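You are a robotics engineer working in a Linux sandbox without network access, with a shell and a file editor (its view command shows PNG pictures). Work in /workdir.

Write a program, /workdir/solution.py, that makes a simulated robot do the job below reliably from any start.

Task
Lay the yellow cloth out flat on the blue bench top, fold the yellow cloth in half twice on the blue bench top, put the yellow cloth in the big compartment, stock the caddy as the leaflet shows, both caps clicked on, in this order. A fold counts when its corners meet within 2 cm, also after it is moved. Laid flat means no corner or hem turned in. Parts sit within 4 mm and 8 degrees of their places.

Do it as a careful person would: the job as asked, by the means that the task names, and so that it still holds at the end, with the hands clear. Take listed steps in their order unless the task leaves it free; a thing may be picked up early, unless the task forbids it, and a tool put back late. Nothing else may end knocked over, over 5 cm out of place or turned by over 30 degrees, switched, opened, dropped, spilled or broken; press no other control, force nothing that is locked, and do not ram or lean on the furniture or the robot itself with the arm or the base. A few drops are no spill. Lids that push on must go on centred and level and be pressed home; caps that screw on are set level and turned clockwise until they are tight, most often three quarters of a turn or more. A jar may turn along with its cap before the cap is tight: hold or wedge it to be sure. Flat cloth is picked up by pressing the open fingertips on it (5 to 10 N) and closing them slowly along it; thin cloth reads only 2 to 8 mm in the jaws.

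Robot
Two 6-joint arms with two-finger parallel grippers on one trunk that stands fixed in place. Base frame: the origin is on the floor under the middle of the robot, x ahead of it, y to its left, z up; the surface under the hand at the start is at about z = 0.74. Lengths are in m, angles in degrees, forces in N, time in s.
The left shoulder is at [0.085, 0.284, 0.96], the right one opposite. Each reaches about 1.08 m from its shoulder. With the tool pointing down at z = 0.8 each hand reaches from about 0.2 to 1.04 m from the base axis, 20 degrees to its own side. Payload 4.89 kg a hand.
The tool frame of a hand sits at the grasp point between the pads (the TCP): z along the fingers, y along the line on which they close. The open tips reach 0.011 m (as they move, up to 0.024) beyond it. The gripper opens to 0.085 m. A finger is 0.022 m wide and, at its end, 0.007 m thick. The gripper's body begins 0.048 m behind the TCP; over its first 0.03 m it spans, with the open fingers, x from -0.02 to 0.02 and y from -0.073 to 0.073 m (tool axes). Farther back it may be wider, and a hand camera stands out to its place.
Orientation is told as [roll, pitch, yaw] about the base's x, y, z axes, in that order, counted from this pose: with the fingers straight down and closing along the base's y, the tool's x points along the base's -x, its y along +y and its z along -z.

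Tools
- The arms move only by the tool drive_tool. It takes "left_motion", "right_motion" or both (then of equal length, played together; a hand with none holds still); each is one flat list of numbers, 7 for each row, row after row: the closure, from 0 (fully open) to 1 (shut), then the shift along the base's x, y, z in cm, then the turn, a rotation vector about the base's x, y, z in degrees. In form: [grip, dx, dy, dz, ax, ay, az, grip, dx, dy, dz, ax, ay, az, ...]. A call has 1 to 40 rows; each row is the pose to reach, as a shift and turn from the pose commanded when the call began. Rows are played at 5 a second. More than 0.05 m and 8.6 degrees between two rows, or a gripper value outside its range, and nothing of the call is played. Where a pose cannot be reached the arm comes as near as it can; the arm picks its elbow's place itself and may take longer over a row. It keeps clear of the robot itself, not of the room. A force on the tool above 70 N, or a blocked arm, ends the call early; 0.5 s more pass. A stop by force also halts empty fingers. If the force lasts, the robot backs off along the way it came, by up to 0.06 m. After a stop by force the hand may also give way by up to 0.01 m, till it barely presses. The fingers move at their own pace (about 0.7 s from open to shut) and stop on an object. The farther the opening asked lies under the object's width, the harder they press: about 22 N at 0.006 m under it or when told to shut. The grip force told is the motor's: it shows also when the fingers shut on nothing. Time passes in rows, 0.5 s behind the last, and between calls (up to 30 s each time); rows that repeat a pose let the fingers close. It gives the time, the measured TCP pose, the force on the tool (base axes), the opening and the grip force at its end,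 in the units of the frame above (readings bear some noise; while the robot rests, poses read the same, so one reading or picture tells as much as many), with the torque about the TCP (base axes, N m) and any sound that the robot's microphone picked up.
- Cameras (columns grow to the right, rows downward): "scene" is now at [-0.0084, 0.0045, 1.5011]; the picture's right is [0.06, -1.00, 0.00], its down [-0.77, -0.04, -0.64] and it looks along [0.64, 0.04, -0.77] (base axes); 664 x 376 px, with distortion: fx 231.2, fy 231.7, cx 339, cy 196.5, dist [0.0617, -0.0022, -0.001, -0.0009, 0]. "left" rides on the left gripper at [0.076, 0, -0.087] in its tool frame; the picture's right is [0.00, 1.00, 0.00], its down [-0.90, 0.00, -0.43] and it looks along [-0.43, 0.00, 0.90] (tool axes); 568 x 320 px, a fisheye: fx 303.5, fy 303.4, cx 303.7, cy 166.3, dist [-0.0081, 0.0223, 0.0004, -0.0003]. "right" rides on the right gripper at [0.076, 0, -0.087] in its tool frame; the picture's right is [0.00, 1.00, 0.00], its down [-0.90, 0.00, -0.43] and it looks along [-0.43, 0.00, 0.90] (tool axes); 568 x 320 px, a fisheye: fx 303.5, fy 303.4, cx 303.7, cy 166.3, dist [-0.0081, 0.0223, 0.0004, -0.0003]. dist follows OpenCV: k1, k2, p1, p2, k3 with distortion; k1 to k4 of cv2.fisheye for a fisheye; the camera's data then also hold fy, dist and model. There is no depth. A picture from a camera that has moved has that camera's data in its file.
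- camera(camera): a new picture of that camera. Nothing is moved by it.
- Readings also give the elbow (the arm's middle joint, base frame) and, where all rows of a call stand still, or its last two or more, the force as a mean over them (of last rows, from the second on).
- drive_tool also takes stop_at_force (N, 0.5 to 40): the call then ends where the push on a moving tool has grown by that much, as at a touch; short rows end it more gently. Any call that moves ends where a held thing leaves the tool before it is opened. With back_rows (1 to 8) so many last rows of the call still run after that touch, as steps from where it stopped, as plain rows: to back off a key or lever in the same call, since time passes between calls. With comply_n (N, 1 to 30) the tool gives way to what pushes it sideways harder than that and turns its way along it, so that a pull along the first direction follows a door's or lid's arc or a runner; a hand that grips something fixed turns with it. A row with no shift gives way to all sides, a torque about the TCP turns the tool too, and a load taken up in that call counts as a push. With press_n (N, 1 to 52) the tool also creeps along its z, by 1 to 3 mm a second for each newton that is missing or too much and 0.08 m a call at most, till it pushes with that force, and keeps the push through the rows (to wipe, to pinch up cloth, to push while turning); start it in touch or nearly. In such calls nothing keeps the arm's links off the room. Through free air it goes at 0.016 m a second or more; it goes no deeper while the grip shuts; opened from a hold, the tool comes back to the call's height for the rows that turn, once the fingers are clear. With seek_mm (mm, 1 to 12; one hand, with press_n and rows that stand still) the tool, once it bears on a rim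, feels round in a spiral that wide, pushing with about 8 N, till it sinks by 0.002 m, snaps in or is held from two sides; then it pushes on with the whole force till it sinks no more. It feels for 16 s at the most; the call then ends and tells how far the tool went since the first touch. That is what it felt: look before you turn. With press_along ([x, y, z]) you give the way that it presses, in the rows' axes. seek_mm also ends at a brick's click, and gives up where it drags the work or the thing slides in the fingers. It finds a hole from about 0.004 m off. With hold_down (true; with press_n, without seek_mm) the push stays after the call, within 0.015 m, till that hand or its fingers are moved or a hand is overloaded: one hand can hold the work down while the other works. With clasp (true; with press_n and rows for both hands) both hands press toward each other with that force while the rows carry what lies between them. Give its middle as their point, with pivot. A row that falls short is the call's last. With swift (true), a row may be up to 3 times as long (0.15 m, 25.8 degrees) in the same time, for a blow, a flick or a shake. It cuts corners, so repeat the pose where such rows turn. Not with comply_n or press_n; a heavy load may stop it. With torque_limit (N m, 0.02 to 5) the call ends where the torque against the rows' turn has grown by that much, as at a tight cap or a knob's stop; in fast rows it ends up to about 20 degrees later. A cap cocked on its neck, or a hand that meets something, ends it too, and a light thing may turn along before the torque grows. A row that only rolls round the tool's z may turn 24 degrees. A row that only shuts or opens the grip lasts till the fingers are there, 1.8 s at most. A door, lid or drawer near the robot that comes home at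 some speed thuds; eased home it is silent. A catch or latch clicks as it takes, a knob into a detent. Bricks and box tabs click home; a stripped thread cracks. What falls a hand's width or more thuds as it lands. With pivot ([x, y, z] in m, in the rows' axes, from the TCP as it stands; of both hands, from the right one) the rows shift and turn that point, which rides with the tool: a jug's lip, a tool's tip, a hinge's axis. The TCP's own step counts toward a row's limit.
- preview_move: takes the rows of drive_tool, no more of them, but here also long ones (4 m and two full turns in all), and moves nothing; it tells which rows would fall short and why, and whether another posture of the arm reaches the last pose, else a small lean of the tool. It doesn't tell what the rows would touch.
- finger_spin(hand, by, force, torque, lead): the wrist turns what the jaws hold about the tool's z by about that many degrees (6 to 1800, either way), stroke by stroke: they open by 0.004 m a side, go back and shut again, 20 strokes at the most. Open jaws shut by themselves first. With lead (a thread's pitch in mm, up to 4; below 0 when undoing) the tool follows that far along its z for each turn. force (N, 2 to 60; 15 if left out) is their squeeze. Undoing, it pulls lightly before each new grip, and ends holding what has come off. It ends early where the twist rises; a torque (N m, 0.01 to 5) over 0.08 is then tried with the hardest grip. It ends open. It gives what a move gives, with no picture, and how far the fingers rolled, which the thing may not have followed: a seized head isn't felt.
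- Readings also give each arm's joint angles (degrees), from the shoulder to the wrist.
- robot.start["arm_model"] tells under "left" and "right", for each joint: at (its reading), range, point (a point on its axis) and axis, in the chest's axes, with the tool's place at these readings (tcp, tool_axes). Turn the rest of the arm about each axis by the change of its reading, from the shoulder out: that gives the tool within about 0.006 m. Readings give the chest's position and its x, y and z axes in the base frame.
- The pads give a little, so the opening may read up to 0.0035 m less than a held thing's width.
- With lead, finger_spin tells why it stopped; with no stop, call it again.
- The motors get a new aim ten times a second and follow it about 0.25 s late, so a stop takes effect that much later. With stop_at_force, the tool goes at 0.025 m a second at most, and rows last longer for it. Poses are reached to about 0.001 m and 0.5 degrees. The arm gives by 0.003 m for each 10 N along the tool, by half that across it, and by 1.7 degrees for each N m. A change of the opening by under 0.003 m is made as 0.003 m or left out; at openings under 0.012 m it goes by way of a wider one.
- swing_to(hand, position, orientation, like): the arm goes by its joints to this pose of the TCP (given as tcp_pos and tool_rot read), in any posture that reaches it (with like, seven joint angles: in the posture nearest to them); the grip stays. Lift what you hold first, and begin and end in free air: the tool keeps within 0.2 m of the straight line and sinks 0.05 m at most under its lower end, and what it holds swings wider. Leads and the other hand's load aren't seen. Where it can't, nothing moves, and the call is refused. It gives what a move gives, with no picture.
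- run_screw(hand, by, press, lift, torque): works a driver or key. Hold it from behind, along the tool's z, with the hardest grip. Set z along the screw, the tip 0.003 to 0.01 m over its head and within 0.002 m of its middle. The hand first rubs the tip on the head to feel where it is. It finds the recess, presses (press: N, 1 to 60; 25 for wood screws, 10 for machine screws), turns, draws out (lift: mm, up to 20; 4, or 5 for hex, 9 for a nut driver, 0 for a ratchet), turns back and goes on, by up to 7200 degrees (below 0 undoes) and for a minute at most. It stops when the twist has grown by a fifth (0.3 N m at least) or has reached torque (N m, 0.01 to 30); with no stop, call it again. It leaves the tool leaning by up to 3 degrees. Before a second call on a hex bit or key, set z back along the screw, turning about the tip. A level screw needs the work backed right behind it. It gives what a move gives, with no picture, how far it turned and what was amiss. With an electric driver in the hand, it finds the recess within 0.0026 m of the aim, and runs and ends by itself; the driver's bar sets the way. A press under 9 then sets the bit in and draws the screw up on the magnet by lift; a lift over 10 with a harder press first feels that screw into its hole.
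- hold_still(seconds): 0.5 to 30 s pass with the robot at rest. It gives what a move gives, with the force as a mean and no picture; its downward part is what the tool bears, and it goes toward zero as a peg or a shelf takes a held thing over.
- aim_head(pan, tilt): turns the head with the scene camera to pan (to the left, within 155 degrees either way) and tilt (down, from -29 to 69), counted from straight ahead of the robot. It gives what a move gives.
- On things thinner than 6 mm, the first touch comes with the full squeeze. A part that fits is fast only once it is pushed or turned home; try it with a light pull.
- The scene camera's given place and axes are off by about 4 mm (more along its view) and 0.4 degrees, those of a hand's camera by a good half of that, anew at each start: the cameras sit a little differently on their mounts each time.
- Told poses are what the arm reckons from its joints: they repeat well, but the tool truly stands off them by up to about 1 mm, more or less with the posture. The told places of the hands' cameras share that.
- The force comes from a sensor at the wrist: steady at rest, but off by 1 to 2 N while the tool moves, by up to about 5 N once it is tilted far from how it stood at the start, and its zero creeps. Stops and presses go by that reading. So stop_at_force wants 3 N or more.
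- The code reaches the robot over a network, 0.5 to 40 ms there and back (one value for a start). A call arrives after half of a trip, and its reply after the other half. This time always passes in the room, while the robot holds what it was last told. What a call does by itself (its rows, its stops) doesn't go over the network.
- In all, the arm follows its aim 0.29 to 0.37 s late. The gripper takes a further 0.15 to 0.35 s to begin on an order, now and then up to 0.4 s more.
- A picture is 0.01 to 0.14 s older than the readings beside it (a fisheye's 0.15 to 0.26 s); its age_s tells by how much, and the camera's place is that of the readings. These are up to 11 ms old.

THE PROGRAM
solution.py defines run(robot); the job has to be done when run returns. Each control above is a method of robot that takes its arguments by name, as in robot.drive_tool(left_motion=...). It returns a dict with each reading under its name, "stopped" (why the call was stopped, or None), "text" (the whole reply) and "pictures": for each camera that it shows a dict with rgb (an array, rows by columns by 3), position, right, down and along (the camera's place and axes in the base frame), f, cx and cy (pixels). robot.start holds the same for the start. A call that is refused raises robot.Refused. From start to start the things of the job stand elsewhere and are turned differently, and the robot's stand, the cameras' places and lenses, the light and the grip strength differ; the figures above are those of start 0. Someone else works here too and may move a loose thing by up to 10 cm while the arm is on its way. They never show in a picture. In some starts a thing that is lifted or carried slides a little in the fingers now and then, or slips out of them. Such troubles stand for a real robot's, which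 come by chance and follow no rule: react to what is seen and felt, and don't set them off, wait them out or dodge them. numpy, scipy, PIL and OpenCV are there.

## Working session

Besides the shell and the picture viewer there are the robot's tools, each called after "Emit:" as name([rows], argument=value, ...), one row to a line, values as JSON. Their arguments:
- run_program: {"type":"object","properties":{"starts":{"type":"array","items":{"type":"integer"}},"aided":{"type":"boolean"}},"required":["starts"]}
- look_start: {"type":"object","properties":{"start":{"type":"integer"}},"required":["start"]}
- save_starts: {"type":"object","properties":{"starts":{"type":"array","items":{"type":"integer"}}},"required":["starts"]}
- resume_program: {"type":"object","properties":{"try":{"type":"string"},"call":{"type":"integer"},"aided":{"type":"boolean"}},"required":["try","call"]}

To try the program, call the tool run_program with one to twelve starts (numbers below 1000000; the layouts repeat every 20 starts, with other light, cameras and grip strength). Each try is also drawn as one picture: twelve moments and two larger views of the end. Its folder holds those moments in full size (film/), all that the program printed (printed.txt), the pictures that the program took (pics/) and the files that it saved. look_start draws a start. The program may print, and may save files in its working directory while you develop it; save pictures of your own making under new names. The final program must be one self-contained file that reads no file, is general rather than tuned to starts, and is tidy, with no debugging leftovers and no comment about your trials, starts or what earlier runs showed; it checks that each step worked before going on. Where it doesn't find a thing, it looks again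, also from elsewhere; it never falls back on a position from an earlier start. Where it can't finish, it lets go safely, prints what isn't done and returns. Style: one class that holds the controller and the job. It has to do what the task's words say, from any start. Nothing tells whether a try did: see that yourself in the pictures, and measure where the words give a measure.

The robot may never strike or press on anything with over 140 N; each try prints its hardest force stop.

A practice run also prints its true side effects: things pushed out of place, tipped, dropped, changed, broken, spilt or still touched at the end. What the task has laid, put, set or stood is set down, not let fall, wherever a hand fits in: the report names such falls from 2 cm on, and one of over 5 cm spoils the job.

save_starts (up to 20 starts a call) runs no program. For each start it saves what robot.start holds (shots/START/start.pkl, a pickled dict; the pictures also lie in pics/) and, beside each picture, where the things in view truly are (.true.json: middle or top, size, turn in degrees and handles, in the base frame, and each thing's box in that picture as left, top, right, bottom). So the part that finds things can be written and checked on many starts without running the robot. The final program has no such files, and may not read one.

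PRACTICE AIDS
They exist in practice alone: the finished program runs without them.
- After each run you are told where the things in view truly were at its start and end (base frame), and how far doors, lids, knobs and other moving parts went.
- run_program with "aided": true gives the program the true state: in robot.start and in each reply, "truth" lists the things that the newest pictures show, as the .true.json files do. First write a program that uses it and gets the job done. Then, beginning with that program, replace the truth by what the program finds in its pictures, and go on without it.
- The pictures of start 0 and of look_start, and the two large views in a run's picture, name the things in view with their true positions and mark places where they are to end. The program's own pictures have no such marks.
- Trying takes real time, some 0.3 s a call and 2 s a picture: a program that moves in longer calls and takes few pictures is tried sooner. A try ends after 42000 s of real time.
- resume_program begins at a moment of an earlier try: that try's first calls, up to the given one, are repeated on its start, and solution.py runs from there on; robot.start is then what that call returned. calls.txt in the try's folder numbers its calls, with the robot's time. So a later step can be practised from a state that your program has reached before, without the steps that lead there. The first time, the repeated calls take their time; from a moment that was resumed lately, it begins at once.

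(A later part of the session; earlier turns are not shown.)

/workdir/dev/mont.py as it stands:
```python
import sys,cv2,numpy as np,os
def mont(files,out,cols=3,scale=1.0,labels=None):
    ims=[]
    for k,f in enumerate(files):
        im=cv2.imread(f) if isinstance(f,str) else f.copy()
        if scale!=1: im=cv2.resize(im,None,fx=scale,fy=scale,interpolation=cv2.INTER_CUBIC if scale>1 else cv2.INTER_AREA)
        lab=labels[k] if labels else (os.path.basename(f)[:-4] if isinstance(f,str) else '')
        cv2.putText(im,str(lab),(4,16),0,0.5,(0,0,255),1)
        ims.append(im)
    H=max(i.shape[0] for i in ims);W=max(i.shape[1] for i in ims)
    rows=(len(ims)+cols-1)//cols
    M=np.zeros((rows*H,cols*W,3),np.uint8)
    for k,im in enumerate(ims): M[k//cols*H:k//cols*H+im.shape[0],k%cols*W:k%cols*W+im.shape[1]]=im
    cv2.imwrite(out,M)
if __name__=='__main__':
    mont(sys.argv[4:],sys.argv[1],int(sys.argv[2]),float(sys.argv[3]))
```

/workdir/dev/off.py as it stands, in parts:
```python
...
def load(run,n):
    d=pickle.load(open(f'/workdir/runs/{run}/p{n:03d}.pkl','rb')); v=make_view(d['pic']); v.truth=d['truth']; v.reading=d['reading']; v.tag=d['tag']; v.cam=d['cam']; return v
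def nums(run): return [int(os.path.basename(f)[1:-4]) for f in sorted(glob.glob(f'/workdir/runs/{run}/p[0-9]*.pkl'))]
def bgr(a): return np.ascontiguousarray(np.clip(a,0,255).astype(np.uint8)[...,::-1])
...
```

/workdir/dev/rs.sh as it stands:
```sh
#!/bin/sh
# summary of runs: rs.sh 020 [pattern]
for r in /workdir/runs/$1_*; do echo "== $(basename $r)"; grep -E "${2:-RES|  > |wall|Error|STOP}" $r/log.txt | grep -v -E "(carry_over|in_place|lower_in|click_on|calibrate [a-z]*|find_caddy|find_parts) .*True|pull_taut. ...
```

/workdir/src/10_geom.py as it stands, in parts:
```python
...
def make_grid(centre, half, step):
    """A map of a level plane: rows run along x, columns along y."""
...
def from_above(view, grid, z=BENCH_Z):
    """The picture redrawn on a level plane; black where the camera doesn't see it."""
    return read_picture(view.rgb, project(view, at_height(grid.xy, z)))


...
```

```bash
cd /workdir; dev/rs.sh 047 'RES|  > |Error|STOP|reach' 200
```

```text
== 047_start89
S 0.96 [290 288 288 287] wavy 4.6 blunt 6.9 | [288 412 287 285 401 289] z[2 2 4 21] open 0.96
RES pv 0.28 every row is in reach
RES pv 0.275 every row is in reach
RES pv 0.27 right hand : row 2, 3 (row 2:  the robot's body; short by 0.005 m and 0.0 degrees; another postu
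pinch -> True 2.8 2.5
lay_down -> True 2.8 2.5
RES held 2.8 2.5  [406 -500 5][361 -212 -12][360 -210 -20][408 -500 1]  max 295  tips [483 -208 13][528 -461 13]
fold_once -> None
S 0.49 [296 150 292 136] wavy 5.5 blunt 9.1 | [291 294 5 8 292 295] z[5 -14 -21 1] open 0.50
RES True [406 -499 5][361 -212 -14][359 -210 -21][408 -500 1]  max 295
RES hem [364 -209] over [20 22]
RES scoop True 85.3 2.5  [405 -499 4][353 -217 24][354 -216 23][408 -499 1]  tips [553 11 236][365 -234 5]
RES before [401 -494 4][359 -243 37][360 -241 38][404 -495 1]  tips [479 -201 3][369 -241 12]
pinch -> True 6.8 2.5
RES lift 6.8 2.5  [400 -493 4][359 -243 37][360 -241 38][403 -494 1]  tips [482 -215 24][369 -241 12]
RES held 6.8 2.5  [398 -492 4][409 -500 35][410 -500 38][401 -492 1]  max 39  tips [532 -469 16][414 -483 16]
fold_again -> None
S 0.26 [156 147 153 149] wavy 4.1 blunt 8.6 | [28 27 4 5 27 26] z[3 5 9 1] open 0.27
RES True [398 -492 3][409 -518 5][408 -516 9][401 -492 1]  max 28
RES before [398 -492 3][409 -518 5][408 -516 9][401 -492 1]  tips [458 -359 4][420 -600 286]
pinch -> True 2.8 85.3
RES lift 2.8 85.3  [393 -486 2][399 -505 4][397 -503 8][396 -487 1]  tips [459 -369 26][420 -600 286]
RES held 2.8 85.3  [565 120 11][566 105 15][566 107 20][567 115 9]  max 16  tips [654 232 18][420 -600 286]
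stow -> None
S 0.28 [158 159 148 158] wavy 3.9 blunt 9.9 | [15 15 5 5 12 14] z[11 15 20 9] open 0.25
RES True [565 119 11][566 105 15][566 107 20][566 115 9]  max 15
```

```bash
cd /workdir; python3 - <<'E'
exec(open('/workdir/dev/off.py').read())
R='047_start89'; ns=nums(R); V={n:load(R,n) for n in ns}
print([(n,V[n].cam[0],V[n].tag[:14]) for n in ns])
sv=[n for n in ns if 'view_cloth' in V[n].tag]
ims=[]
for n,c in ((sv[5],(.47,-.43)),(sv[7],(.655,.17))):
    ims.append(cv2.resize(bgr(from_above(V[n],make_grid(c,(.11,.11),.001),.745)),(320,320)))
oth=[n for n in ns if n>sv[3] and n not in sv]
J=[cv2.resize(bgr(V[n].rgb[40:300,160:460]),(320,277)) for n in oth]
J+= [np.zeros((277,320,3),np.uint8)]*(10-len(J))
ims=[cv2.resize(i,(320,277)) for i in ims]
A=J+ims
cv2.imwrite('tmp/a.png',np.vstack([np.hstack(A[k:k+4]) for k in (0,4,8)])); print(oth)
E
```

```text
[(2, 'r', 'view_cloth<sur'), (4, 'r', 'view_cloth<sur'), (8, 'l', 'pinch<fold_onc'), (9, 'r', 'pinch<fold_onc'), (18, 'r', 'view_cloth<sur'), (20, 'r', 'view_cloth<sur'), (25, 'r', 'scoop<fold_aga'), (30, 'l', 'pinch<fold_aga'), (32, 'l', 'pinch<fold_aga'), (34, 'l', 'fold_again'), (36, 'l', 'leave<fold_aga'), (37, 'r', 'leave<fold_aga'), (41, 'r', 'view_cloth<sur'), (43, 'r', 'view_cloth<sur'), (48, 'l', 'pinch<stow'), (49, 'l', 'pinch<stow'), (51, 'l', 'pinch<stow'), (53, 'l', 'stow'), (60, 'r', 'view_cloth<sur'), (62, 'r', 'view_cloth<sur')]
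[25, 30, 32, 34, 36, 37, 48, 49, 51, 53]
```

View /workdir/tmp/a.png

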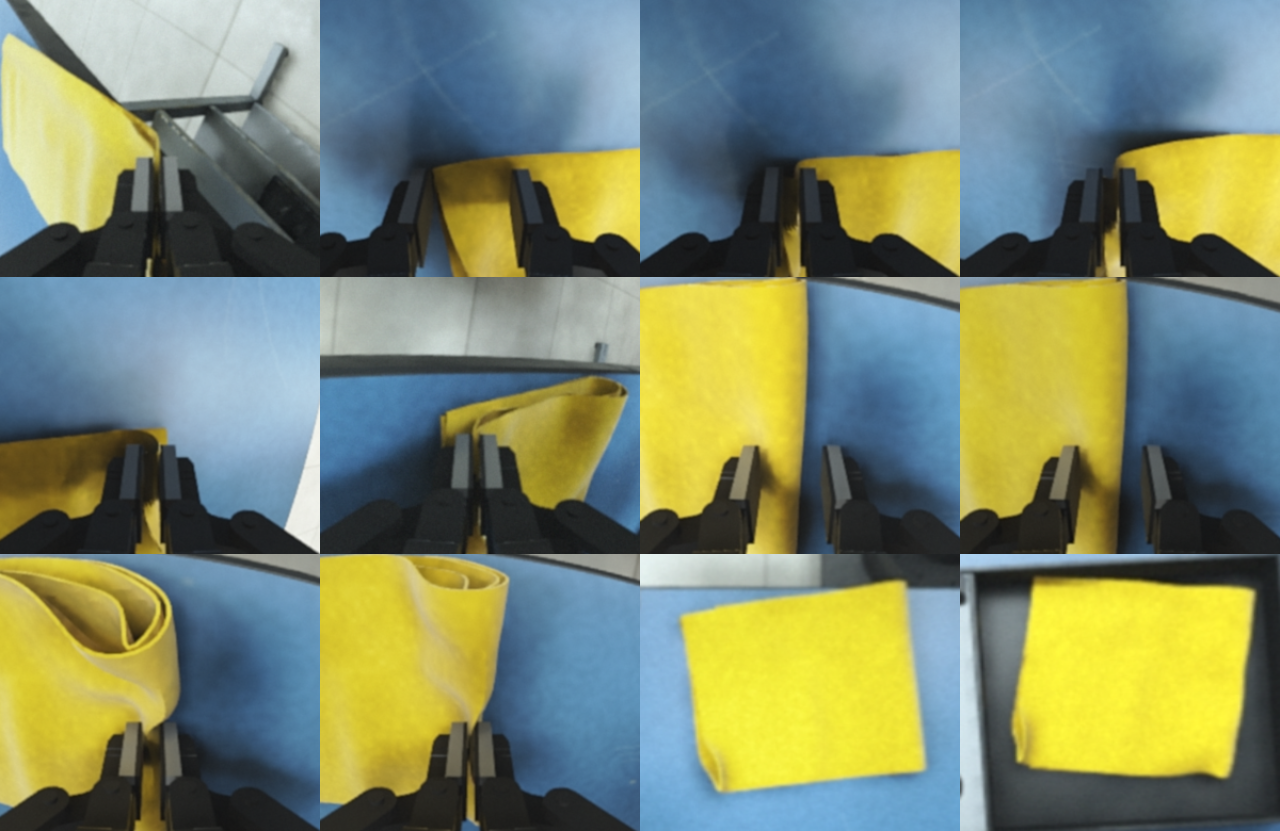

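```bash
cd /workdir; wc -l src/*; cat build.sh; ls dev
```

```text
   93 src/00_head.py
  247 src/10_geom.py
  202 src/20_clothvis.py
  104 src/25_caddyvis.py
  161 src/30_parts.py
  145 src/40_motion.py
  474 src/50_cloth.py
  298 src/60_stock.py
   36 src/80_job.py
    4 src/90_main.py
 1764 total
#!/bin/sh
cd /workdir
cat src/*.py > solution.py
[ -n "$1" ] && cat dev/tail.py dev/common.py "$1" >> solution.py
python3 -m py_compile solution.py && echo built $(wc -l < solution.py) lines; date
base.py
cam.py
common.py
cv.py
e1.py
e2.py
e3.py
e4.py
e5.py
e6.py
e7.py
e8.py
e9.py
ed.py
fv.py
jaw.py
jaw2.py
mont.py
off.py
pm.py
rs.sh
showc.py
sv.py
tail.py
x1.py
x10.py
x11.py
x12.py
x13.py
x14.py
x15.py
x16.py
x17.py
x18.py
x19.py
x2.py
x20.py
x21.py
x22.py
x23.py
x24.py
x25.py
x26.py
x27.py
x3.py
x4.py
x5.py
x6.py
x7.py
x8.py
x9.py
```

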